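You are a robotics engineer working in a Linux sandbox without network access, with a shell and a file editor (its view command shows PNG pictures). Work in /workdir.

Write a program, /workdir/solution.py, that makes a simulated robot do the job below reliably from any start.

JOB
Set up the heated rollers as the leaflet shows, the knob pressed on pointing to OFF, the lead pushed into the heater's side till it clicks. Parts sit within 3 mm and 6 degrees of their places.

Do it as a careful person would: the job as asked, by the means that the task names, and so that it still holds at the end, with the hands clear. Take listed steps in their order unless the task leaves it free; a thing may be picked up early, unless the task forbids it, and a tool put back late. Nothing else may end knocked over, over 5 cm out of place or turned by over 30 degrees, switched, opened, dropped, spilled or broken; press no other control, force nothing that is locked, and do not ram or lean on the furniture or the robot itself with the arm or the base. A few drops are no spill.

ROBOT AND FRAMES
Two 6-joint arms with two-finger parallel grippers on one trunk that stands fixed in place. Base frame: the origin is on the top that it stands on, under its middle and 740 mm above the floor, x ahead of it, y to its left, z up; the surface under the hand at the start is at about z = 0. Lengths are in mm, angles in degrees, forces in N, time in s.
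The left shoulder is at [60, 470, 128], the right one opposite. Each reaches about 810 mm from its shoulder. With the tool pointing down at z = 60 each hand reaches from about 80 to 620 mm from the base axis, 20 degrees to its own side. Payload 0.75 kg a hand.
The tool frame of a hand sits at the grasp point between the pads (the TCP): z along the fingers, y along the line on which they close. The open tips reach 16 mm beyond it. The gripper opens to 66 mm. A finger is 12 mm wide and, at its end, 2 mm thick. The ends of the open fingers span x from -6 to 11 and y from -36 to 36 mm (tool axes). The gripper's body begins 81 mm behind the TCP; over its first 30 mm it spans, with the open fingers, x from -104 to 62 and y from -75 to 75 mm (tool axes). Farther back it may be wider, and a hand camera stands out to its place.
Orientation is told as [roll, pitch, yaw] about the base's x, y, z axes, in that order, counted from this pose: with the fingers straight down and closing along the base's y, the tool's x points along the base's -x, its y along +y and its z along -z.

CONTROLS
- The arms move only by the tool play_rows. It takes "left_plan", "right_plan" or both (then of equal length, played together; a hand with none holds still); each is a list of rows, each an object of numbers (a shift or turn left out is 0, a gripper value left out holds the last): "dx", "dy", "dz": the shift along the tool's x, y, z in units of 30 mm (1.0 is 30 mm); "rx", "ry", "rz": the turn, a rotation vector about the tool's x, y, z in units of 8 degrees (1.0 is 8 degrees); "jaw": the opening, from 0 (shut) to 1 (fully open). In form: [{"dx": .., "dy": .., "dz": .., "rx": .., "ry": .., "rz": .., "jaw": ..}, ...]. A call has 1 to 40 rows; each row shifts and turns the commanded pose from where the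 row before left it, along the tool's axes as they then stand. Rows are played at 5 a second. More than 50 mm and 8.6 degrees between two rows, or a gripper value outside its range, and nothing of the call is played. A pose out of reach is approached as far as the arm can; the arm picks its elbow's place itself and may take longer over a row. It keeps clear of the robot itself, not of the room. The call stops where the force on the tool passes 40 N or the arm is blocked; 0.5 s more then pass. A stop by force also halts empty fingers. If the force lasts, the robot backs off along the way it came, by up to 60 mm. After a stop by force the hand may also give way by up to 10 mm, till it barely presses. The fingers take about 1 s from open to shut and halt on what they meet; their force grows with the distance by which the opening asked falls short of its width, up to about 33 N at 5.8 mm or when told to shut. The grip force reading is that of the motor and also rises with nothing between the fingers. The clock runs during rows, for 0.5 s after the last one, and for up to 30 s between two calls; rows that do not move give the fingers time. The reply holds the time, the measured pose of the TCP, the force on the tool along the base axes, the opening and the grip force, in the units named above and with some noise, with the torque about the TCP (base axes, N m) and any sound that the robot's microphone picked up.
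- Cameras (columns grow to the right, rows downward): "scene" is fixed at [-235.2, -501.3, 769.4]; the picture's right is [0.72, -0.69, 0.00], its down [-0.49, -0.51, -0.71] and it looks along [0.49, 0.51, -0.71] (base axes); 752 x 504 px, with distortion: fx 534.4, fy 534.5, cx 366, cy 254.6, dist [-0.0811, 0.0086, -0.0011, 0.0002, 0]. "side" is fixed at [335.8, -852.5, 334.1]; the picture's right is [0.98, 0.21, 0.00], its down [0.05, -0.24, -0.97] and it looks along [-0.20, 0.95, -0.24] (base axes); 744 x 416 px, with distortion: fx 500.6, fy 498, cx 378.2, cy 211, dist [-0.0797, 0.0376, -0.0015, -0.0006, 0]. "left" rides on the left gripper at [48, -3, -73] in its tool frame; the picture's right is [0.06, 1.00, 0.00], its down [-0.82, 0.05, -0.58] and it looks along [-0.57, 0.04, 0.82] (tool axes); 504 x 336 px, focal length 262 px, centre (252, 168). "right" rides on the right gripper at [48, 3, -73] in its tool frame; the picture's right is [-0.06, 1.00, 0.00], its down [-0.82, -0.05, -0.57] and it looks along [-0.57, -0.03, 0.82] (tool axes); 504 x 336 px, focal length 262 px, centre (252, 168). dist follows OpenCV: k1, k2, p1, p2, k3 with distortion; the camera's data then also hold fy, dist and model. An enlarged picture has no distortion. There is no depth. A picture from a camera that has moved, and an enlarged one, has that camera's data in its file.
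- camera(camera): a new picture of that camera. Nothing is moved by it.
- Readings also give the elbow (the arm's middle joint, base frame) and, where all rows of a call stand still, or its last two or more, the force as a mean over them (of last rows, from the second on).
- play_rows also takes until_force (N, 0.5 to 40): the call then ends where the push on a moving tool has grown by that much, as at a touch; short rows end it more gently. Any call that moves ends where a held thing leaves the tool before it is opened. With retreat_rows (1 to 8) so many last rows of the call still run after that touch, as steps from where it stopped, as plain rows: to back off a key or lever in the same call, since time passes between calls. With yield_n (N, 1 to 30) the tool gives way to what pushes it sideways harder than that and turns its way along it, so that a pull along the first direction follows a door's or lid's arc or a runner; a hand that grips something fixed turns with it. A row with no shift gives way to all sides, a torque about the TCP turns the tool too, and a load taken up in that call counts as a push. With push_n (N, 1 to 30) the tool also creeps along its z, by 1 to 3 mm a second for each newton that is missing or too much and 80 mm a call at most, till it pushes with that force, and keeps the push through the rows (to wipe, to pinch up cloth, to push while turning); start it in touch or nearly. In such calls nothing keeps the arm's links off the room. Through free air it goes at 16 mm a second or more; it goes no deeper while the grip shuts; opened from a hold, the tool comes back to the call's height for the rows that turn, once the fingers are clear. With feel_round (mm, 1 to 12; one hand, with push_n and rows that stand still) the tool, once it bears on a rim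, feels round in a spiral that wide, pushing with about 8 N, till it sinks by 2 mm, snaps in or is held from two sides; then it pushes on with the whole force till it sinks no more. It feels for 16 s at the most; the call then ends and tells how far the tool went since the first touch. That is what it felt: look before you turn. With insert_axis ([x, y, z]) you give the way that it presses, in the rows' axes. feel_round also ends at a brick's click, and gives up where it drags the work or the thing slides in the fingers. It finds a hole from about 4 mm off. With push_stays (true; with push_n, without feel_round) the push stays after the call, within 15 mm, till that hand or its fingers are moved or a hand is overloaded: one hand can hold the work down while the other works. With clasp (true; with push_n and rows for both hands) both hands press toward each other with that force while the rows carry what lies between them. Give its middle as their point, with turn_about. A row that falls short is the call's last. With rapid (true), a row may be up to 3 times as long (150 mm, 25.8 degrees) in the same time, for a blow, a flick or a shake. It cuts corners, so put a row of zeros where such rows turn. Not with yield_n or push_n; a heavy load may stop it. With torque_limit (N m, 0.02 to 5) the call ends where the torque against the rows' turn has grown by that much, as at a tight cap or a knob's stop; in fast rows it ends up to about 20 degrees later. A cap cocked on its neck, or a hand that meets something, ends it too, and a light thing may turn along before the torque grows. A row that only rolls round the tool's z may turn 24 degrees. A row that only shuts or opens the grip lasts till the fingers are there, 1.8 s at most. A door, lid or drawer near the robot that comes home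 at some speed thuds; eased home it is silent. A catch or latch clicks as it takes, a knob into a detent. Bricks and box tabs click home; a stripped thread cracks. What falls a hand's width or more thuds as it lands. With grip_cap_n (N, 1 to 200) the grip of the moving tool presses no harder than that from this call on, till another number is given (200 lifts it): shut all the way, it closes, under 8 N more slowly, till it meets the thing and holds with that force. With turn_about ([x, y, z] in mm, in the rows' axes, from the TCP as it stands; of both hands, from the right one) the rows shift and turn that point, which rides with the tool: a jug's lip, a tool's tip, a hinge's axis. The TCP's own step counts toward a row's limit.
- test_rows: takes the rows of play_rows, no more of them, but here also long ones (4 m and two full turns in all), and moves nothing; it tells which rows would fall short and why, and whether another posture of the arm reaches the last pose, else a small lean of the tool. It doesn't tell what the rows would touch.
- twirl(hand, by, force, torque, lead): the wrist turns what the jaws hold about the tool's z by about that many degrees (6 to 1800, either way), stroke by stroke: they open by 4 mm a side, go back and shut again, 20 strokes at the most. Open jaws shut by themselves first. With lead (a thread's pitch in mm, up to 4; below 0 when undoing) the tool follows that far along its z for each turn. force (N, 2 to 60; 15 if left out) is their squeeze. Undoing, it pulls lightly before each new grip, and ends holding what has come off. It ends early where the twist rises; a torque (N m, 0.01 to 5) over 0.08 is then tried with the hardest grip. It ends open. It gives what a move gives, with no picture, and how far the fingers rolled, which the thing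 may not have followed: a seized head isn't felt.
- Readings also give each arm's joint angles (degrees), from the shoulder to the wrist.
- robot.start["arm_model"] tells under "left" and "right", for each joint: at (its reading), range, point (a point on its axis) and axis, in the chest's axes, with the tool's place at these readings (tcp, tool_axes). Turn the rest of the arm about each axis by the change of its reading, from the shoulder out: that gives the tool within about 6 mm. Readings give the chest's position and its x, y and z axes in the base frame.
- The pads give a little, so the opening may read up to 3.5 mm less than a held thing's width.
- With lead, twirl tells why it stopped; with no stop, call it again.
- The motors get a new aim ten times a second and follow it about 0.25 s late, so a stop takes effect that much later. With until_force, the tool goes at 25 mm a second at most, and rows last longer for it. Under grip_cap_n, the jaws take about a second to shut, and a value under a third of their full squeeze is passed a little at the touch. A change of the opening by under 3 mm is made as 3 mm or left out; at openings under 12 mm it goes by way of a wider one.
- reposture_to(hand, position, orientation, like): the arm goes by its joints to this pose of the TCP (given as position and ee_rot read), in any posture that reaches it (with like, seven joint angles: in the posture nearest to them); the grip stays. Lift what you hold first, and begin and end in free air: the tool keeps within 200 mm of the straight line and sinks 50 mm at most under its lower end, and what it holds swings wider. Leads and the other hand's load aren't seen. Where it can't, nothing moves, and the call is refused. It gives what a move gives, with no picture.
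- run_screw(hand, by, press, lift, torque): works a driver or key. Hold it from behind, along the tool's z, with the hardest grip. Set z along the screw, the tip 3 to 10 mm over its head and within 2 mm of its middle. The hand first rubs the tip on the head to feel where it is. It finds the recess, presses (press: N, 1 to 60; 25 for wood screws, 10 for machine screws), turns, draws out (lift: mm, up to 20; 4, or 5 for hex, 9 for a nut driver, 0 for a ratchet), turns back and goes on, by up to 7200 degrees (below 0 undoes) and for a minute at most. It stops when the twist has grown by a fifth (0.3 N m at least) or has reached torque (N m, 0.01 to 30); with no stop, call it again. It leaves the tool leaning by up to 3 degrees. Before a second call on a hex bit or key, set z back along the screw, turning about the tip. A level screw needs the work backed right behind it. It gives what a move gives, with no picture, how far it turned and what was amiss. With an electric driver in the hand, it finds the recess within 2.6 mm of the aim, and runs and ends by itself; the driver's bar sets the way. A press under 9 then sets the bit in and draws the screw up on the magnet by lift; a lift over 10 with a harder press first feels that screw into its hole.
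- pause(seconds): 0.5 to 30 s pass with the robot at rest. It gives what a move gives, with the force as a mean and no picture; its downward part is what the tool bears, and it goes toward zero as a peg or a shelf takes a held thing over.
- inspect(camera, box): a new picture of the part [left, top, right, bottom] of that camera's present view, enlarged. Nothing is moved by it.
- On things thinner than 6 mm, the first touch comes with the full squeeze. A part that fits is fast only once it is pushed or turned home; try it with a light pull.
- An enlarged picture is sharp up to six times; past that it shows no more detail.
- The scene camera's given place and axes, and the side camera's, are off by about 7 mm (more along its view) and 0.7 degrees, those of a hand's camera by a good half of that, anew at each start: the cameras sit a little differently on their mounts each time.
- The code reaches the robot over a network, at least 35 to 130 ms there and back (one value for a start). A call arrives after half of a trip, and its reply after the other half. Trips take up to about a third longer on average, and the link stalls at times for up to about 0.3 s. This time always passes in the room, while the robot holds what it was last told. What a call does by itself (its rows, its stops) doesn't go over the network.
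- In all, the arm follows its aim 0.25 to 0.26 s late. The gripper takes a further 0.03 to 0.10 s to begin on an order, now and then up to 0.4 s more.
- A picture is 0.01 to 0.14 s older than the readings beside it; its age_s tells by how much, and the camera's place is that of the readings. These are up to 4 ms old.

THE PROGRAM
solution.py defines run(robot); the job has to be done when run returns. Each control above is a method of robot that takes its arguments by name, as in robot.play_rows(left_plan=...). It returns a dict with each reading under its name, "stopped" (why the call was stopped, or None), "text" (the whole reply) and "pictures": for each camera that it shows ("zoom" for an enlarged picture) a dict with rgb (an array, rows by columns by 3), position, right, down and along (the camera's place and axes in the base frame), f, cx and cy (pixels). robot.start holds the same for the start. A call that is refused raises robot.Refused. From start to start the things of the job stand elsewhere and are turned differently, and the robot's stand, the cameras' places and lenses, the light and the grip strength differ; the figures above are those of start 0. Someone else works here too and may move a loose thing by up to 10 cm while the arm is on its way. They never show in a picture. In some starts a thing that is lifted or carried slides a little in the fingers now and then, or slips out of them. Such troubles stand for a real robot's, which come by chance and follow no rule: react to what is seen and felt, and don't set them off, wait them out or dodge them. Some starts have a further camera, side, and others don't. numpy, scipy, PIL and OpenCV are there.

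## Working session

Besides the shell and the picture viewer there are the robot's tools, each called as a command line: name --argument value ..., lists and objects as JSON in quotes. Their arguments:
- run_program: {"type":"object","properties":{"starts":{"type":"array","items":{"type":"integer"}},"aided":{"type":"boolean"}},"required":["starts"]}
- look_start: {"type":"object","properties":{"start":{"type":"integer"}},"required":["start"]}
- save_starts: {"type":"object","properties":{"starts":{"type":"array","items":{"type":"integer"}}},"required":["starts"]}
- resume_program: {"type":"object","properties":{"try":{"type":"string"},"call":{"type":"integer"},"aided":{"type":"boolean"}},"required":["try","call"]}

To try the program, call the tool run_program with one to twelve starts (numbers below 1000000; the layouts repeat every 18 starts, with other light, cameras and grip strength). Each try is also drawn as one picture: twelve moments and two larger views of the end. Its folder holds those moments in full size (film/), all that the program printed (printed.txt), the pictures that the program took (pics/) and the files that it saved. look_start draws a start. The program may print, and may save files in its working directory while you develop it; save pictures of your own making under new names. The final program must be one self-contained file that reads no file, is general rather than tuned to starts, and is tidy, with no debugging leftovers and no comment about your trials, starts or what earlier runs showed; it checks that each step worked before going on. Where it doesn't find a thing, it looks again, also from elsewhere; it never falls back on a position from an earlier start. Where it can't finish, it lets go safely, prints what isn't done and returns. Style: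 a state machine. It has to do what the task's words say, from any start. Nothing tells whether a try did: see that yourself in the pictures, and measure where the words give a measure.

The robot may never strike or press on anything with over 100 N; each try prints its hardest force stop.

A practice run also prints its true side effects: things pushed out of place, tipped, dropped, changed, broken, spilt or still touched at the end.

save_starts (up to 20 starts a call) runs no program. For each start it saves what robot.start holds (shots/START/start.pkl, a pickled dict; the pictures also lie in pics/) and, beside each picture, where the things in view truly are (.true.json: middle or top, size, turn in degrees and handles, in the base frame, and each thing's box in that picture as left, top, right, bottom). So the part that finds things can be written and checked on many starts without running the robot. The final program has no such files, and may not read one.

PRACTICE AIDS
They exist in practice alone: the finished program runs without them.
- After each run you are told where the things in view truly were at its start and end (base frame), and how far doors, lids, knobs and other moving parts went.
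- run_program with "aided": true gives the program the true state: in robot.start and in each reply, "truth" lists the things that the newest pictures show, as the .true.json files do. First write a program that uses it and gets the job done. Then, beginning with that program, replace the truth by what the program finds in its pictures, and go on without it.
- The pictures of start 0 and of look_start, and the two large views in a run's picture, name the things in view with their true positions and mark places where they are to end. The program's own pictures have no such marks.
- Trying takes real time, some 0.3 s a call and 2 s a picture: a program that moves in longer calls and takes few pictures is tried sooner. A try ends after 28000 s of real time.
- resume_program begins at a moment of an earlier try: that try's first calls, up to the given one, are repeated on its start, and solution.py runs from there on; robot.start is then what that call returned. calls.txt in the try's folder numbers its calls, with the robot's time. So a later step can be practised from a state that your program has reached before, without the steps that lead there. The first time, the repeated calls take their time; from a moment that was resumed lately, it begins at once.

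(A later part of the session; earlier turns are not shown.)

```bash
cd /workdir && cat src/f_plan.py src/g_table.py
```

```text
# ---------------------------------------------------------------- choosing arm and grip

YAWS = np.arange(0, 360, 15) * DEG
TILTS = np.array([0, 8, 15, 22, 28, 34, 40]) * DEG
PICK_PLAY, RELEASE_PLAY = 16, 7  # by how much the jaws are wider than the part
RELAY_COST = 9

# An upright prism with rounded corners; its side toward -x leans back by slope.
Obstacle = namedtuple("Obstacle", "frame half radius top slope", defaults=[0.0])
# grip is the tool's pose in the part's frame, goal the part's pose when it is let go.
Move = namedtuple("Move", "cost arm grip goal")


@dataclass(eq=False)
class Part:
    kind: Kind
    frame: np.ndarray
    seat: int = None
    held: np.ndarray = None  # its pose in the tool's frame while it is gripped

    def obstacle(self):
        top = self.body()[:, 2].max()
        if self.kind is COVER:
            return Obstacle(self.frame, (COVER.radius,) * 2, 0, top - 20)
        return Obstacle(self.frame, (0, 0), self.kind.radius, top)

    def body(self, margin=0.0):
        """The corners of its convex hull, grown by the margin."""
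        points = np.concatenate([shape.points for shape in self.kind.model])
        outward = points - UP * self.kind.height / 2
        return apply(self.frame, points + margin * outward / abs(outward).max(0))


def hand_points(gap):
    """Points on the fingers, the gripper's body, its cameras and the wrist."""
    finger = [(3.5 + share * (6 + 0.36 * back), side * (gap / 2 + outer * (2 + 0.43 * back)), 16 - back)
              for back in (0, 9, 18, 27, 40, 55) for share in (-1, 0, 1) for side in (-1, 1) for outer in (0, 1)]
    rail = [(x, y, -79) for x in (-27, 27) for y in np.linspace(-75, 75, 7)]
    cameras = [(x, y, z) for x, z in ((45, -72), (65, -72), (65, -92), (-60, -92), (-86, -92), (-112, -92))
               for y in (-18, 0, 18)]
    return np.r_[finger, rail, cameras, lathe([(38, -130), (35, -200)], sides=8)]


def clearance(points, obstacles):
    """The least distance of each set of points from the obstacles."""
    least = np.inf
    for frame, half, radius, top, slope in obstacles:
        local = apply(inverse(standing(frame)), points)
        local[..., 0] -= slope * local[..., 2]
        beside = length(np.maximum(abs(local[..., :2]) - half, 0)) - radius
        least = np.minimum(least, np.maximum(beside, local[..., 2] - top).min(-1))
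    return least


def strain(joints):
    """A cost that grows toward the joints' limits and the stretched arm."""
    degrees = joints / DEG
    room = np.minimum(degrees - (-135, -80, 21, -110, 14, -168), (135, 66, 165, 110, 121, 168) - degrees)
    cost = ((np.maximum(22 - room, 0) / 11) ** 2).sum(-1) + abs(degrees[..., 5]) / 150 + abs(degrees[..., 3]) / 60
    return np.where(room.min(-1) > 0, cost, np.inf)


def pose_cost(arm, tools, gap, lifted, obstacles):
    """The cost of working at these tool poses and of coming down to them from a height."""
    cost = np.maximum(strain(arm.calibration.joints(tools)),
                      strain(arm.calibration.joints(at_height(tools, lifted))))
    usable = np.isfinite(cost)
    room = clearance(apply(tools[usable], hand_points(gap)), obstacles)
    cost[usable] += np.where(room > 0.5, (np.maximum(14 - room, 0) / 5) ** 2 + np.maximum(4 - room, 0) * 5, np.inf)
    return cost


def grips(kind):
    """Tool poses in a part's frame by yaw and tilt, and what each costs in itself."""
    tools = pose(UP * kind.grip_height) @ pointing(YAWS[:, None], TILTS) @ pose(-PAD)
    degrees = np.broadcast_to(TILTS / DEG, tools.shape[:2])
    if kind is LEAD:
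        return tools, np.where(YAWS[:, None] == 0, ((degrees - 34) / 10) ** 2, np.inf)
    return tools, (degrees / 20) ** 2 + np.maximum(degrees - 28, 0) / 3


def carry_height(kind, grip, ceiling):
    """The tool's height with the part above all things; the lead stays low, as it trails a cord."""
    return grip[..., 2, 3] + (BODY_TOP + 12 if kind is LEAD else ceiling + 13)


def best_move(arm, kind, start, goal, obstacles, ceiling):
    """The cheapest way for this arm to take a part from one pose to another in one grip."""
    tools, cost = grips(kind)
    lifted = carry_height(kind, tools, ceiling)
    pick = cost + pose_cost(arm, start @ tools, kind.width + PICK_PLAY, lifted, obstacles)
    place = pose_cost(arm, goal @ tools, kind.width + RELEASE_PLAY, lifted, obstacles)
    turned = YAWS - YAWS[:, None]
    same = abs(wrap(turned, kind.period or YAWS[1])) < 1e-6
    total = np.where(same[..., None], pick[:, None] + place, np.inf)
    first, second, tilt = np.unravel_index(np.argmin(total), total.shape)
    return Move(total.min(), arm, tools[first, tilt], goal @ turn(UP, turned[first, second]))


def best_relay(arms, kind, start, goal, obstacles, ceiling, places):
    """The first of two moves by way of a free place, with the cost of both."""
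    best = Move(np.inf, None, None, None)
    for place in places:
        for yaw in np.arange(0, kind.period or 0.01, np.pi / 3):
            stop = flat(*place, 0, yaw)
            first, second = (min((best_move(arm, kind, a, b, obstacles, ceiling) for arm in arms), key=cost_of)
                             for a, b in ((start, stop), (stop, goal)))
            best = min(best, first._replace(cost=first.cost + second.cost + RELAY_COST), key=cost_of)
    return best


def cost_of(move):
    return move.cost


# ---------------------------------------------------------------- what is on the table

class Table:
    """What is known of the heater and the parts, kept up to date from the hands' pictures."""

    def __init__(self, arms):
        self.arms = arms
        self.heater = np.eye(4)
        self.leaflet_ends = [-260, 380]  # the span behind the heater that the leaflet may take
        self.parts = []
        self.overviews = []

    def loose(self, kind):
        return [part for part in self.parts if part.kind is kind and part.seat is None]

    def open_seats(self, kind):
        taken = [part.seat for part in self.parts if part.kind is kind]
        return [seat for seat in range(len(SEATS[kind])) if seat not in taken]

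    def missing(self):
        return [kind for kind in KINDS if len(self.loose(kind)) < len(self.open_seats(kind))]

    def forget(self, part):
        self.parts = [other for other in self.parts if other is not part]

    def move_heater(self, frame):
        frame = standing(frame)
        for part in self.parts:
            if part.seat is not None:
                part.frame = frame @ inverse(self.heater) @ part.frame
        self.heater = frame

    # ---- room to move in

    def base(self):
        """The robot's base frame, from where its shoulders were found."""
        left, right = (arm.calibration.values[:2] for arm in self.arms)
        middle = (self.arms[0].shoulder + self.arms[1].shoulder) / 2
        return flat(*(left + right) / 2, 0, np.arctan2(*(right - left) * (1, -1))) @ flat(*-middle[:2])

    def fixtures(self):
        """The heater, the leaning leaflet behind it, the robot's mast and its arms' feet."""
        right, left = self.leaflet_ends
        return [Obstacle(self.heater, BODY_HALF, 0, BODY_TOP - 8),
                Obstacle(self.heater @ flat(*TRAY), (90, 90), 0, TRAY_TOP),
                Obstacle(self.heater @ flat(365, (left + right) / 2), (200, (left - right) / 2), 0, 275, 0.62),
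                Obstacle(self.base(), (0, 0), 48, 130),
                Obstacle(self.base() @ flat(-10, 0), (0, 0), 38, 900),
                *(Obstacle(flat(*arm.calibration.values[:2]), (0, 0), 80, 180) for arm in self.arms)]

    def obstacles(self, without):
        """All that the hand must keep off, but for one part and the posts that may take it."""
        posts = [Obstacle(self.heater @ flat(*place), (0, 0), POST_RADIUS[colour], POST_TOP)
                 for colour in POSTS for place in POSTS[colour]]
        return self.fixtures() + posts + [part.obstacle() for part in self.parts if part is not without]

    def ceiling(self):
        """The height of the tallest thing that is not in a hand."""
        return max([COVER.height] + [part.body()[:, 2].max() for part in self.parts if part.held is None])

    def free_places(self, part):
        """A few bare places on the table between the arms, the roomiest first."""
        grid = np.stack(np.meshgrid(np.arange(120, 400, 15), np.arange(-130, 131, 15), 0), -1).reshape(-1, 3)
        places = apply(self.base(), grid)
        room = clearance(places[:, None] - 99 * UP, self.obstacles(part)) - part.kind.radius
        patches = places[:, None] + lathe([(r, 0) for r in (7, 15, 24)], sides=40)
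        bare = np.zeros(len(places), bool)
        for view in self.overviews:
            pixels = view.project(patches)
            light = channels(view.sample(pixels))[..., LIGHT]
            bare |= (is_clear(view.hidden, pixels).all(1) & (np.ptp(light, axis=1) < 0.4)
                     & (length(places - view.frame[:3, 3]) < 500))
        reach = np.max([length(places - arm.calibration.values[:3]) for arm in self.arms], 0)
        merit = np.where(bare & (room > 15), np.minimum(room, 50) - np.maximum(reach - 560, 0) / 3, -np.inf)
        chosen = []
        while len(chosen) < 4 and np.isfinite(merit.max()):
            chosen.append(places[np.argmax(merit), :2])
            merit[length(places[:, :2] - chosen[-1]) < 50] = -np.inf
        return chosen

    # ---- learning from views

    def screens(self, view, target=None):
        """The bodies that may hide the target, a part or else the heater, in this view."""
        if target is None:
            return [part.body(1.2) for part in self.parts
                    if not (part.kind is COVER and part.held is not None or part.kind is KNOB and part.seat == 0)]
        bodies = [part.body(1.2) for part in self.parts if part.kind is not COVER
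                  and length((part.frame - view.frame)[:2, 3]) < length((target.frame - view.frame)[:2, 3])]
        if clearance(np.linspace(target.frame[:3, 3], view.frame[:3, 3], 60), self.fixtures()[:1]) < 0:
            bodies.append(apply(self.heater, BODY))
        return bodies

    def sight_heater(self, arm, view):
        """Corrects the arm's calibration and the view's pose, or the heater's if that has moved."""
        model, screens = HEATER if self.open_seats(COVER) else COVERED_HEATER, self.screens(view)
        found = fit(view, model, self.heater, leeway(4, 0.8), (8, 5, 3, 2, 2), view.frame, screens)
        if found.support > 0.6 and found.count > 30:
            arm.learn(arm.joints, view, found, self.heater)
            if found.support > 0.8 and found.seen > 0.25 and length((view.frame - self.heater)[:3, 3]) < 380:
                slid = fit(view, model, self.heater, leeway((0.5, 0.5, 0), (0, 0, 0.15)), (5, 3, 2), None, screens)
                if length(untwist(inverse(self.heater) @ slid.frame) * (1, 1, 0, 0, 0, 100)) > 1.2:
                    self.move_heater(slid.frame)
        elif found.support < 0.4 and found.seen > 0.3:
            moved = find_heater(view, screens)
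            if moved:
                self.move_heater(moved.frame)

    def sight_parts(self, view):
        """Follows the loose parts nearby and drops those that are gone; returns those it saw."""
        confirmed = []
        for part in [part for part in self.parts if part.seat is None]:
            if length((part.frame - view.frame)[:3, 3]) < 400:
                screens = self.screens(view, part)
                found = fit(view, part.kind.model, part.frame, ON_TABLE, (10, 6, 3, 2, 2), None, screens)
                if found.support > 0.52 and found.seen > (0.25 if part.kind is COVER else 0.5):
                    part.frame = standing(found.frame, part.frame[2, 3])
                    confirmed.append(part)
                elif found.support < 0.3 and found.seen > 0.8:
                    self.forget(part)
        self.discover([view])
        return confirmed

    def discover(self, views):
        """Adds the missing parts that these views show, the best seen ones first."""
        sightings = []
        for view in views:
            for kind in self.missing():
                for place in spots(view, kind):
                    if self.may_hold(kind, place):
                        found = fit_standing(view, kind, place)
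                        if is_convincing(kind, found):
                            sightings.append((found.support ** 3 * found.count, Part(kind, standing(found.frame))))
        for _, part in sorted(sightings, key=lambda sighting: -sighting[0]):
            if part.kind in self.missing() and self.may_hold(part.kind, part.frame[:2, 3]):
                self.parts.append(part)
                self.narrow_leaflet(part)

    def may_hold(self, kind, place):
        """Whether a place is in front of the robot, off the heater and off known parts of the kind."""
        x, y, _ = apply(inverse(self.base()), [(*place, 0)])[0]
        taken = self.fixtures()[:1] + [part.obstacle() for part in self.parts if part.kind is kind]
        return -60 < x < 660 and abs(y) < 560 and clearance(np.array([(*place, -99)]), taken) > 8

    def narrow_leaflet(self, part):
        """The leaflet cannot be where a part stands."""
        x, y, _ = (inverse(self.heater) @ part.frame)[:3, 3]
        if x + part.kind.radius > 175 and abs(y) > 150:
            end = np.sign(y) * (abs(y) - part.kind.radius - 20)
            self.leaflet_ends[int(y > 0)] = min(end, self.leaflet_ends[int(y > 0)], key=abs)
```

```bash
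cd /workdir && cat src/h_job.py; cat dev.py dev2.py; cat build.sh res.py
```

```text
# ---------------------------------------------------------------- the job

# Postures as swing, radius, height, yaw and tilt; see Arm.posture.
PARKED = (5, 240, 260, 0, 0)
SURVEY = [(15, 220, 300, 0, -15), (25, 360, 300, 45, -15), (45, 290, 300, 45, -15), (65, 290, 300, 90, -15),
          (85, 220, 300, 0, -15), (55, 360, 300, -45, -15), (60, 400, 260, 0, 10)]
MAX_STEPS, MAX_SETBACKS, TRIES_PER_GRIP = 300, 16, 4


class Job:
    """The state machine. Each state is a method that returns the next one, or None at the end.

    survey -> choose -> approach -> grip -> carry -> align -> slide, wiggle or press -> release
    -> check -> choose ... -> finish. A part that no single grip can take to its seat goes by
    way of set_down. A part that is not where it was leads to search, a Setback to recover.
    """

    def __init__(self, robot):
        self.robot = robot
        self.arms = [Arm(robot, "left"), Arm(robot, "right")]
        self.arm = self.arms[1]
        self.table = Table(self.arms)
        self.part = self.move = self.origin = None  # the part at hand, its move and its last stand
        self.seat = None  # the number of the seat that it goes to; None for a place on the table
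        self.steps = self.setbacks = self.tries = 0

    def run(self):
        state = self.survey
        while state and self.steps < MAX_STEPS + 20:
            self.steps += 1
            try:
                state = state()
            except (Setback, self.robot.Refused) as setback:
                print(f"Setback: {setback}")
                self.setbacks += 1
                state = self.recover
        undone = [kind.name for kind in KINDS for _ in self.table.open_seats(kind)]
        print("Not done: " + ", ".join(undone) if undone else "All parts are in their places.")

    # ---- helpers

    @property
    def giving_up(self):
        return self.steps > MAX_STEPS or self.setbacks > MAX_SETBACKS

    @property
    def goal(self):
        return self.table.heater @ self.move.goal

    @property
    def depth(self):
        return length(ENTRY[self.part.kind])

    @property
    def way_out(self):
        return UP if self.seat is None else self.goal[:3, :3] @ ENTRY[self.part.kind] / self.depth

    def at(self, distance, aside=(0, 0, 0)):
        """The tool's pose with the held part that far out of its goal."""
        return shifted(self.goal, distance * self.way_out + aside) @ inverse(self.part.held)

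    def aside(self, radius, angle):
        """A shift across the way into the goal."""
        return rot(self.way_out * angle) @ self.table.heater[:3, 0] * radius

    def offset(self):
        """How far the held part is out of its goal, and how far beside the way into it."""
        offset = (self.arm.tool @ self.part.held - self.goal)[:3, 3]
        return offset @ self.way_out, length(np.cross(offset, self.way_out))

    def distance(self):
        return self.offset()[0]

    def go(self, target):
        """Takes the empty hand to a pose, over the top of everything."""
        self.arm.travel(target, self.table.ceiling() + 35)

    def use(self, arm):
        if arm is not self.arm:
            self.go(self.arm.posture(*PARKED))
            self.arm = arm

    def lookouts(self):
        """Poses from which the arm in use sees the table; they change with every setback."""
        swing, yaw = (0, 7, -7)[self.setbacks % 3], (0, 25, -25, -50)[self.setbacks % 4]
        return [self.arm.posture(*np.add(posture, (swing, 0, 0, yaw, 0))) for posture in SURVEY]

    def heater_lookouts(self):
        """Three differently turned poses from which the camera looks at the tray."""
        calibration, table = self.arm.calibration, self.table
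        tray = apply(table.heater, [(*TRAY, TRAY_TOP)])[0]
        heading = np.arctan2(*(tray - calibration.values[:3])[1::-1])
        tilts = np.arange(0, 50, 5) * DEG
        for roll, distance in ((-65, 170), (65, 170), (0, 140)):
            tools = pose(tray) @ pointing(heading, tilts) @ turn(UP, roll * DEG) @ pose((25, 0, -distance))
            tools = at_height(tools, np.maximum(tools[:, 2, 3], table.ceiling() + 60))
            cost = strain(calibration.joints(tools)) + 3 * tilts
            cost[clearance(apply(tools, hand_points(OPEN)), table.fixtures()[:3]) < 35] = np.inf
            if np.isfinite(cost.min()):
                yield tools[np.argmin(cost)]

    def vantage(self, over):
        """A pose near this one from which the camera sees much of the heater past the held part."""
        arm, table, best = self.arm, self.table, (-np.inf, over)
        for ahead in range(-120, 61, 20):
            tool = shifted(over, ahead * np.cross(over[:3, 1], UP))
            joints = arm.calibration.joints(tool)
            if clearance(apply(tool, hand_points(arm.gap)), table.fixtures()) > 10:
                view = arm.view(self.robot.start["pictures"][arm.name], joints)
                self.part.frame = tool @ self.part.held
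                count = len(outline(view, HEATER, table.heater, view.mask(table.screens(view)))[0])
                merit = min(count, 300) - abs(ahead) - 20 * strain(joints)
                best = max(best, (merit, tool), key=lambda option: option[0])
        return best[1]

    def look(self):
        """Takes a picture with the empty hand; returns the loose parts that it confirms."""
        view = self.arm.view()
        self.table.sight_heater(self.arm, view)
        return self.table.sight_parts(view)

    def look_at_held(self):
        """Measures the part in the fingers, and the heater beyond it."""
        arm, part = self.arm, self.part
        if not self.is_holding():
            raise Setback(f"the {part.kind.name} is not in the fingers")
        view, tool = arm.view(), arm.tool
        found = fit_held(view, part.kind, tool, part.held)
        if found.support > 0.4:
            part.held = inverse(tool) @ found.frame
        part.frame = tool @ part.held
        self.table.sight_heater(arm, view)

    def is_holding(self):
        return self.part and self.part.held is not None and self.arm.gap > self.part.kind.width - 8

    def best_way(self, part, seat):
        """The cheapest move of a part to a seat, or to a place from where it can get there."""
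        table = self.table
        goal = table.heater @ SEATS[part.kind][seat]
        obstacles = [obstacle for obstacle in table.obstacles(part)
                     if obstacle.top != POST_TOP or length((obstacle.frame - goal)[:2, 3]) > 1]
        way = part.kind, part.frame, goal, obstacles, table.ceiling()
        move = min((best_move(arm, *way) for arm in self.arms), key=cost_of)
        if move.cost > RELAY_COST:
            move = min(move, best_relay(self.arms, *way, table.free_places(part)), key=cost_of)
        return move

    # ---- states

    def survey(self):
        """Each arm looks over the table and is calibrated on the heater."""
        def sight_heater(picture, joints):
            view = arm.view(picture, joints)
            found = find_heater(view)
            if found:
                arm.learn(joints, view, found, self.table.heater)

        def visit(tool):
            self.go(tool)
            return arm.picture(), arm.joints

        for arm in self.arms:
            arm.anchor()
        for arm in [arm for arm in self.arms if not arm.calibration.sightings]:
            self.use(arm)
            shots = [visit(tool) for tool in self.lookouts()]
            arm.adjust_camera([picture for picture, _ in shots])
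            for shot in shots[::-1]:
                sight_heater(*shot)
            if not arm.calibration.sightings:
                raise Setback(f"the {arm.name} camera did not find the heater")
            for tool in self.heater_lookouts():
                shots.append(visit(tool))
                sight_heater(*shots[-1])
            self.table.overviews += [arm.view(*shot) for shot in shots]
        self.table.discover(self.table.overviews)
        return self.search

    def search(self):
        """Looks over the table again for any parts whose places are not known."""
        for arm in sorted(self.arms, key=lambda arm: arm is not self.arm):
            if self.table.missing() and not self.giving_up:
                self.use(arm)
                for tool in self.lookouts()[::-1]:
                    if self.table.missing():
                        self.go(tool)
                        self.look()
        return self.choose

    def choose(self):
        """Picks the next part in the leaflet's order, with its seat, arm and grip."""
        table = self.table
        kind = next((kind for kind in KINDS if table.open_seats(kind)), None)
        if kind is None or self.giving_up:
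            return self.finish
        parts, seats = table.loose(kind), table.open_seats(kind)
        if not parts:
            raise Setback(f"no {kind.name} was found")
        moves = {(part, seat): self.best_way(part, seat) for part in parts for seat in seats}
        order = min(permutations(seats, len(parts)),
                    key=lambda order: sum(min(moves[pair].cost, 99) for pair in zip(parts, order)))
        pairs = [pair for pair in zip(parts, order) if np.isfinite(moves[pair].cost)]
        if not pairs:
            raise Setback(f"no grip reaches the {kind.name}")
        self.part, seat = min(pairs, key=lambda pair: (pair[0] is not self.part, -moves[pair].arm.side * pair[1]))
        move = moves[self.part, seat]
        self.move = move._replace(goal=inverse(table.heater) @ move.goal)
        self.seat = seat if move.goal[2, 3] > 1 else None
        return self.approach

    def approach(self):
        """Comes up to the part along the fingers, measuring it from afar and from close by."""
        self.use(self.move.arm)
        arm, part, planned = self.arm, self.part, self.part.frame
        grasp = planned @ self.move.grip
        near = part.kind.height - part.kind.grip_height + 28
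        far = max((self.table.ceiling() + 35 - grasp[2, 3]) / -grasp[2, 2], near + 50)
        self.go(grasp @ pose(-far * UP))
        arm.anchor()
        for back in (far, near):
            if back == near:
                arm.move(part.frame @ self.move.grip @ pose(-near * UP))
            if part not in self.look():
                self.table.forget(part)
                self.look()
                return self.search
            if not part.kind.period:
                part.frame = pose(part.frame[:3, 3], planned[:3, :3])
            if length(untwist(inverse(planned) @ part.frame) * (1, 1, 1, 0, 0, 50)) > 10:
                return self.choose
        return self.grip

    def grip(self):
        """Closes the fingers on the part and lifts it."""
        arm, part = self.arm, self.part
        grasp = part.frame @ self.move.grip
        arm.jaws(part.kind.width + PICK_PLAY)
        arm.move(grasp @ pose(-6 * UP), 10)
        arm.settle(grasp, PAD, 1.6)
        tool = arm.tool
        arm.jaws(part.kind.width + 3)
        arm.jaws(0)
        if abs(arm.gap + 1.5 - part.kind.width) > 4.5:
            raise Setback(f"the fingers closed to {arm.gap} mm at the {part.kind.name}")
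        part.held = squeezed(part.kind, inverse(tool) @ part.frame)
        self.origin, self.tries = part.frame, 0
        if self.seat is not None and self.offset()[1] < 8:
            return self.align
        arm.move(shifted(grasp, 12 * UP), 5)
        self.look_at_held()
        return self.carry

    def carry(self):
        """Brings the part over its goal, or the lead in front of it, and looks at both."""
        arm, kind = self.arm, self.part.kind
        height = carry_height(kind, inverse(self.part.held), self.table.ceiling())
        over = at_height(self.at(0), height)
        if self.seat is None:
            arm.travel(over, height)
            return self.set_down
        if kind is LEAD:
            over = self.at(50)
        arm.travel(over if kind in (COVER, LEAD) else self.vantage(over), height)
        self.look_at_held()
        if kind is not LEAD:
            arm.travel(at_height(self.at(0), height), height)
        return self.align

    def set_down(self):
        """Stands the part on the table, for the other hand or another grip."""
        self.arm.move(self.at(14))
        self.look_at_held()
        self.arm.move(self.at(4), 4)
        self.arm.move(self.at(-1.5), 2, free=False)
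        return self.release

    def align(self):
        """Lines the part up just outside its seat; on later tries a little to one side."""
        arm, kind = self.arm, self.part.kind
        arm.move(self.at(self.depth + 16), 10)
        self.look_at_held()
        aside = self.aside(1.5 * (self.tries > 1), 2.4 * self.setbacks)
        arm.move(self.at(self.depth + 7, aside), 3)
        arm.settle(self.at(self.depth + 3.5, aside), self.part.held[:3, 3], 0.9 + 2 * abs(self.way_out))
        if kind is COVER:
            return self.wiggle
        dip = 5 if kind in (KNOB, LEAD) else 10
        arm.heard = ""
        arm.move(self.at(self.depth - dip, aside), 2.5, free=False)
        return self.press if kind in (KNOB, LEAD) else self.slide

    def slide(self):
        """Lowers the cup into its ring, or a roller down its post."""
        if self.distance() < self.depth - 5.5:
            self.arm.move(self.at(-1), 6, free=False)
        if self.distance() > 3:
            raise Setback(f"the {self.part.kind.name} does not go down into its place")
        return self.release

    def wiggle(self):
        """Rests the cover lightly on the tray and circles it till it sinks round the tray."""
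        self.arm.move(self.at(2.5), 2.5, free=False)
        for step in range(13):
            aside = self.aside((2.5 + step / 4) * (step > 0), (step + 0.5) * np.pi / 2)
            self.arm.move(self.at(max(self.distance() - 4, -2), aside), 2, free=False)
            if self.distance() < 1.6:
                break
        self.arm.move(self.at(-2), 2, free=False)
        self.look_at_held()
        if self.distance() > 2.4:
            raise Setback("the cover does not sink round the tray")
        return self.release

    def press(self):
        """Pushes the knob or the lead harder and harder till it clicks home."""
        arm = self.arm
        for force in range(5, 36, 5):
            arm.follow(arm.line(arm.tool, self.at(max(self.distance() - 3, -1)), 1), False, -force * self.way_out)
            if ("click" in arm.heard or "snap" in arm.heard) and self.distance() < 4:
                return self.release
            if force >= 10 and self.distance() > self.depth - 2.5:
                break
        raise Setback(f"the {self.part.kind.name} does not click home")

    def release(self):
        """Lets go and draws the fingers back along themselves."""
        arm, part = self.arm, self.part
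        part.frame = arm.tool @ part.held
        arm.follow([arm.joints], False)
        arm.jaws(part.kind.width + RELEASE_PLAY)
        part.held = None
        arm.move(arm.tool @ pose(-75 * UP), 12)
        arm.jaws(OPEN)
        return self.check

    def check(self):
        """Measures the part where it was left."""
        part, table, view = self.part, self.table, self.arm.view()
        table.sight_heater(self.arm, view)
        if self.seat is not None and not is_seated(view, part.kind, self.goal, table.screens(view, part)):
            raise Setback(f"the {part.kind.name} is not seen in its place")
        part.frame, part.seat = self.goal, self.seat
        return self.choose

    def recover(self):
        """Backs off, and goes on with the part if it is still held, or else looks for it."""
        arm, part = self.arm, self.part
        arm.follow([arm.joints], False)
        if self.is_holding():
            distance, beside = self.offset()
            if beside < 10 and distance < self.depth + 12:
                arm.move(shifted(arm.tool, (self.depth + 12 - distance) * self.way_out), 4, free=False)
            arm.anchor()
            self.tries += 1
            if self.tries >= TRIES_PER_GRIP or self.giving_up:
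                self.seat, self.move = None, self.move._replace(goal=inverse(self.table.heater) @ self.origin)
            return self.carry
        if part and part.held is not None:
            part.held = None
            self.table.forget(part)
        if arm.gap < OPEN - 3:
            arm.jaws(part.kind.width + PICK_PLAY)
            arm.move(arm.tool @ pose(-75 * UP), 12)
            arm.jaws(OPEN)
        arm.anchor()
        if self.giving_up:
            return self.finish
        if not all(arm.calibration.sightings for arm in self.arms):
            return self.survey
        self.look()
        return self.search

    def finish(self):
        """Takes the hand clear."""
        self.go(self.arm.posture(*PARKED))


def run(robot):
    Job(robot).run()


# ================================================================ development logging
import pickle as _pickle, traceback as _tb
_LOG = []
class _Proxy:
    def __init__(s, r): s._r = r; s.start = r.start; s.Refused = r.Refused; s.n = 0; s.truth = r.start.get('truth'); s.time = 0
    def __getattr__(s, name):
        def call(**k):
            try: rep = getattr(s._r, name)(**k)
            except s._r.Refused as e:
                _LOG.append(dict(k='refused', name=name, args=k, text=str(e))); raise
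            if s.time > 1300: raise RuntimeError("dev time guard")
            s.n += 1; s.truth = rep.get('truth', s.truth); s.time = rep.get('time', s.time)
            _LOG.append(dict(k='call', n=s.n, name=name, args=k, reply=rep)); return rep
        return call
_follow = Arm.follow
def _f(s, path, free=True, *a, **k):
    q0, b0 = s.joints.copy(), s.bias.copy()
    try: return _follow(s, path, free, *a, **k)
    finally: _LOG.append(dict(k='follow', n=s.robot.n, arm=s.name, q0=q0, path=np.array(path), q=s.joints.copy(), way=s.way.copy(), bias=b0, aim=backward(s.aim), free=free, tool=s.tool, want=s.calibration.tool(path[-1])))
Arm.follow = _f
def _wrap(fn):
    def run(robot):
        robot = _Proxy(robot)
        try: fn(robot)
        except Exception: print(_tb.format_exc()[-900:])
        finally: _pickle.dump((robot.start, _LOG), open('log.pkl', 'wb'))
    return run
_TXT=[]; _J=[None]
def _f1(x): return '['+' '.join('%.1f'%v for v in np.ravel(x))+']'
def _tw(T): return _f1(untwist(T)/np.r_[1,1,1,DEG,DEG,DEG])
def _say(*a):
    r=_J[0].robot; _TXT.append('%d %.0f '%(r.n,r.time)+' '.join(map(str,a))); open('log.txt','a').write(_TXT[-1]+'\n')
_TN={'large roller':'large heated roller','medium roller':'medium heated roller','small roller':'small heated roller','pin cup':'pin cup','knob':'heat knob','cover':'clear cover','lead':'lead connector'}
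def _truth(j,kind,frame):
    T=j.robot.truth
    if not T: return ''
    H=[t for t in j.robot.start['truth'] if t['name']=='roller heater'][0]; H=np.array(H['centre'])*[1,1,0]
    c=apply(frame,[(6*(kind is LEAD),0,kind.height/2)])[0]; T=[t for t in T if t['name']==_TN[kind.name]]
    if not T: return 'T?'
    t=min(T,key=lambda t:length(t['centre']-H-c))
    return 'T-me %s tilt %s yaw %.0f'%(_f1(t['centre']-H-c),t.get('tilt'),wrap(t.get('yaw',0)*DEG+np.pi/2-yaw_of(frame),kind.period or .001)/DEG)
_fit=fit
def fit(view,model,frame,spread,reaches=(6,4,2,2),pivot=None,screens=()):
    import sys
    f=_fit(view,model,frame,spread,reaches,pivot,screens); who=sys._getframe(1).f_code.co_name; j=_J[0]
    if who not in('<listcomp>','fit_standing','adjust_camera','<genexpr>') and j:
        kind=next((k for k in KINDS if k.model is model),None)
        _LOG.append(dict(k='fit',n=j.robot.n,who=who,kind=kind and kind.name,cam=view.frame.copy(),frame=frame,out=tuple(f),spread=spread,reaches=reaches,pivot=pivot,screens=[np.float32(s[::3]) for s in screens],tool=j.arm.tool,gap=j.arm.gap,balance=j.arm.balance,arm=j.arm.name,mount=j.arm.mount))
        if kind is None:
            t=j.arm.tool; _say('   ',who,'sup %.2f n %d'%(f.support,f.count),'at tool',_tw(inverse(pose(t[:3,3]))@f.frame@inverse(frame)@pose(t[:3,3])))
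        elif who!='sight_parts' or (j.part and frame is j.part.frame): _say('   ',who,kind.name,'sup %.2f seen %.2f'%(f.support,f.seen),_tw(inverse(pose(frame[:3,3]))@f.frame@inverse(frame)@pose(frame[:3,3])),_truth(j,kind,f.frame))
    return f
def _state(name):
    fn=getattr(Job,name)
    def g(s):
        _J[0]=s; _say(name.upper())
        _LOG.append(dict(k='state',n=s.robot.n,name=name,snap=_snap(s)))
        try: r=fn(s)
        except Exception as e: _say('   SETBACK',repr(e)); raise
        if name=='survey': _say('found',len(s.table.parts),'missing',[k.name for k in s.table.missing()])
        if name=='choose' and s.move: _say('  ',s.part.kind.name,_f1(s.part.frame[:3,3]),'seat',s.seat,s.move.arm.name,'cost %.1f tilt %.0f'%(s.move.cost,180-lean_of(s.move.grip)/DEG),'q',_f1(s.move.arm.calibration.joints(s.goal@s.move.grip)/DEG))
        if name=='check': _say('   RESULT',s.part.kind.name,s.part.seat,_truth(s,s.part.kind,s.goal))
        return r
    setattr(Job,name,g)
def _snap(s):
    import copy
    return copy.deepcopy(dict(heater=s.table.heater,parts=[(KINDS.index(p.kind),p.frame,p.seat) for p in s.table.parts],arm=s.arms.index(s.arm),arms=[dict(aim=a.aim,way=a.way,bias=a.bias,mount=a.mount,balance=a.balance) for a in s.arms],cal=[(a.calibration.values,a.calibration.sightings) for a in s.arms]))
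for _n in 'survey search choose approach grip carry set_down align slide wiggle review press release check recover finish inspect'.split():
    if hasattr(Job,_n): _state(_n)
_follow2=Arm.follow
def _f2(s,path,free=True,*a,**k):
    try: return _follow2(s,path,free,*a,**k)
    finally:
        j=_J[0]; r=[e for e in _LOG[-4:] if e['k']=='call'][-1]['reply']
        if j.part and j.part.held is not None:
            P=s.tool@j.part.held; W=s.calibration.tool(path[-1])@j.part.held
            _say('      mv' if free else '      push','to goal',_f1(P[:3,3]-j.goal[:3,3]),'lag',_f1(P[:3,3]-W[:3,3]),*([] if free else ['rot',_f1(untwist(P@inverse(W))[3:]/DEG),'F',_f1(r[s.name+'_wrist_force']),_f1(a[0]) if a else '']))
Arm.follow=_f2
_play=Arm.play
def _p(s,rows,**k):
    try: return _play(s,rows,**k)
    finally:
        r=_LOG[-1].get('reply',{})
        extra=[l for l in r.get('text','').split('\n') if not l.startswith(('time','left_','right_','chest','left joints','right joints'))]
        if extra or r.get('stopped'): _say('      HEARD',extra,r.get('stopped'))
        if rows[0].get('jaw')==0: _say('      gap',s.gap,r.get(s.name+'_finger_force'))
Arm.play=_p
_fh=fit_held
def fit_held(view,kind,tool,held):
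    f=_fh(view,kind,tool,held); d=untwist(inverse(tool@held)@f.frame)
    if length(f.frame[:3,3]-[e for e in _LOG[-3:] if e['k']=='fit'][-1]['out'][0][:3,3])>1e-6: _say('    SLID sup %.2f'%f.support,_tw(inverse(tool@held)@f.frame),_truth(_J[0],kind,f.frame))
    return f
_mh=Table.move_heater
def _m(s,frame): _mh(s,frame); _say('    HEATER MOVED',_tw(s.heater))
Table.move_heater=_m
_fg=Table.forget
def _g(s,part): _fg(s,part); _say('    FORGET',part.kind.name,_f1(part.frame[:3,3]))
Table.forget=_g
_nl=Table.narrow_leaflet
def _nn(s,part): _nl(s,part); _say('    FOUND',part.kind.name,_f1(part.frame[:3,3]))
Table.narrow_leaflet=_nn
run=_wrap(run)
#!/bin/bash
# build.sh [dev]: src/*.py -> solution.py (lib.py is always the plain build)
cd /workdir; cat src/[a-z]_*.py > lib.py
if [ -n "$1" ]; then cat lib.py "$@" > solution.py; else cp lib.py solution.py; fi
import sys,pickle,base64,zlib,subprocess,numpy as np
# res.py "RUN:CALL,RUN:CALL" extra.py...  -> solution.py that resumes at a choose state (picked by matching joint readings)
S=[]
for rc in sys.argv[1].split(','):
    run,n=rc.split(':'); st,L=pickle.load(open(f'runs/{run}/log.pkl','rb'))
    snap=[e for e in L if e['k']=='state' and e['n']==int(n) and e['name']=='choose'][0]['snap']
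    last=[e for e in L if e['k']=='call' and e['n']<=int(n) and 'time' in e['reply']][-1]['reply']
    st=dict(st); st['pictures']={h:dict(st['pictures'][h],rgb=np.zeros((336,504,3),np.uint8)) for h in('left','right')}
    S.append((st,snap,np.r_[last['left_position'],last['right_position']],int(n)))
blob=base64.b64encode(zlib.compress(pickle.dumps(S))).decode()
open('/tmp/res_part.py','w').write('''
import base64,zlib
_S=_pickle.loads(zlib.decompress(base64.b64decode("%s")))
def _resumed(robot):
    r=robot.pause(seconds=.5)
    st,snap,_,n=min(_S,key=lambda s:length(s[2]-np.r_[r['left_position'],r['right_position']]))
    robot.start=st; robot.n=n+1; j=Job(robot); _J[0]=j
    j.table.heater=snap['heater']; j.table.parts=[Part(KINDS[k],f,s) for k,f,s in snap['parts']]; j.arm=j.arms[snap['arm']]
    for a,d,c in zip(j.arms,snap['arms'],snap['cal']):
        a.__dict__.update(d); a.calibration.values,a.calibration.sightings=c; a.read(r)
    if '_experiment' in globals(): return _experiment(j)
    j.survey=lambda: j.choose
    j.run()
run=_wrap(_resumed)
'''%blob)
subprocess.run(['./build.sh','dev.py','dev2.py',*sys.argv[2:],'/tmp/res_part.py'])
```

```bash
cd /workdir && ./build.sh dev.py dev2.py
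```

```text
(no output)
```

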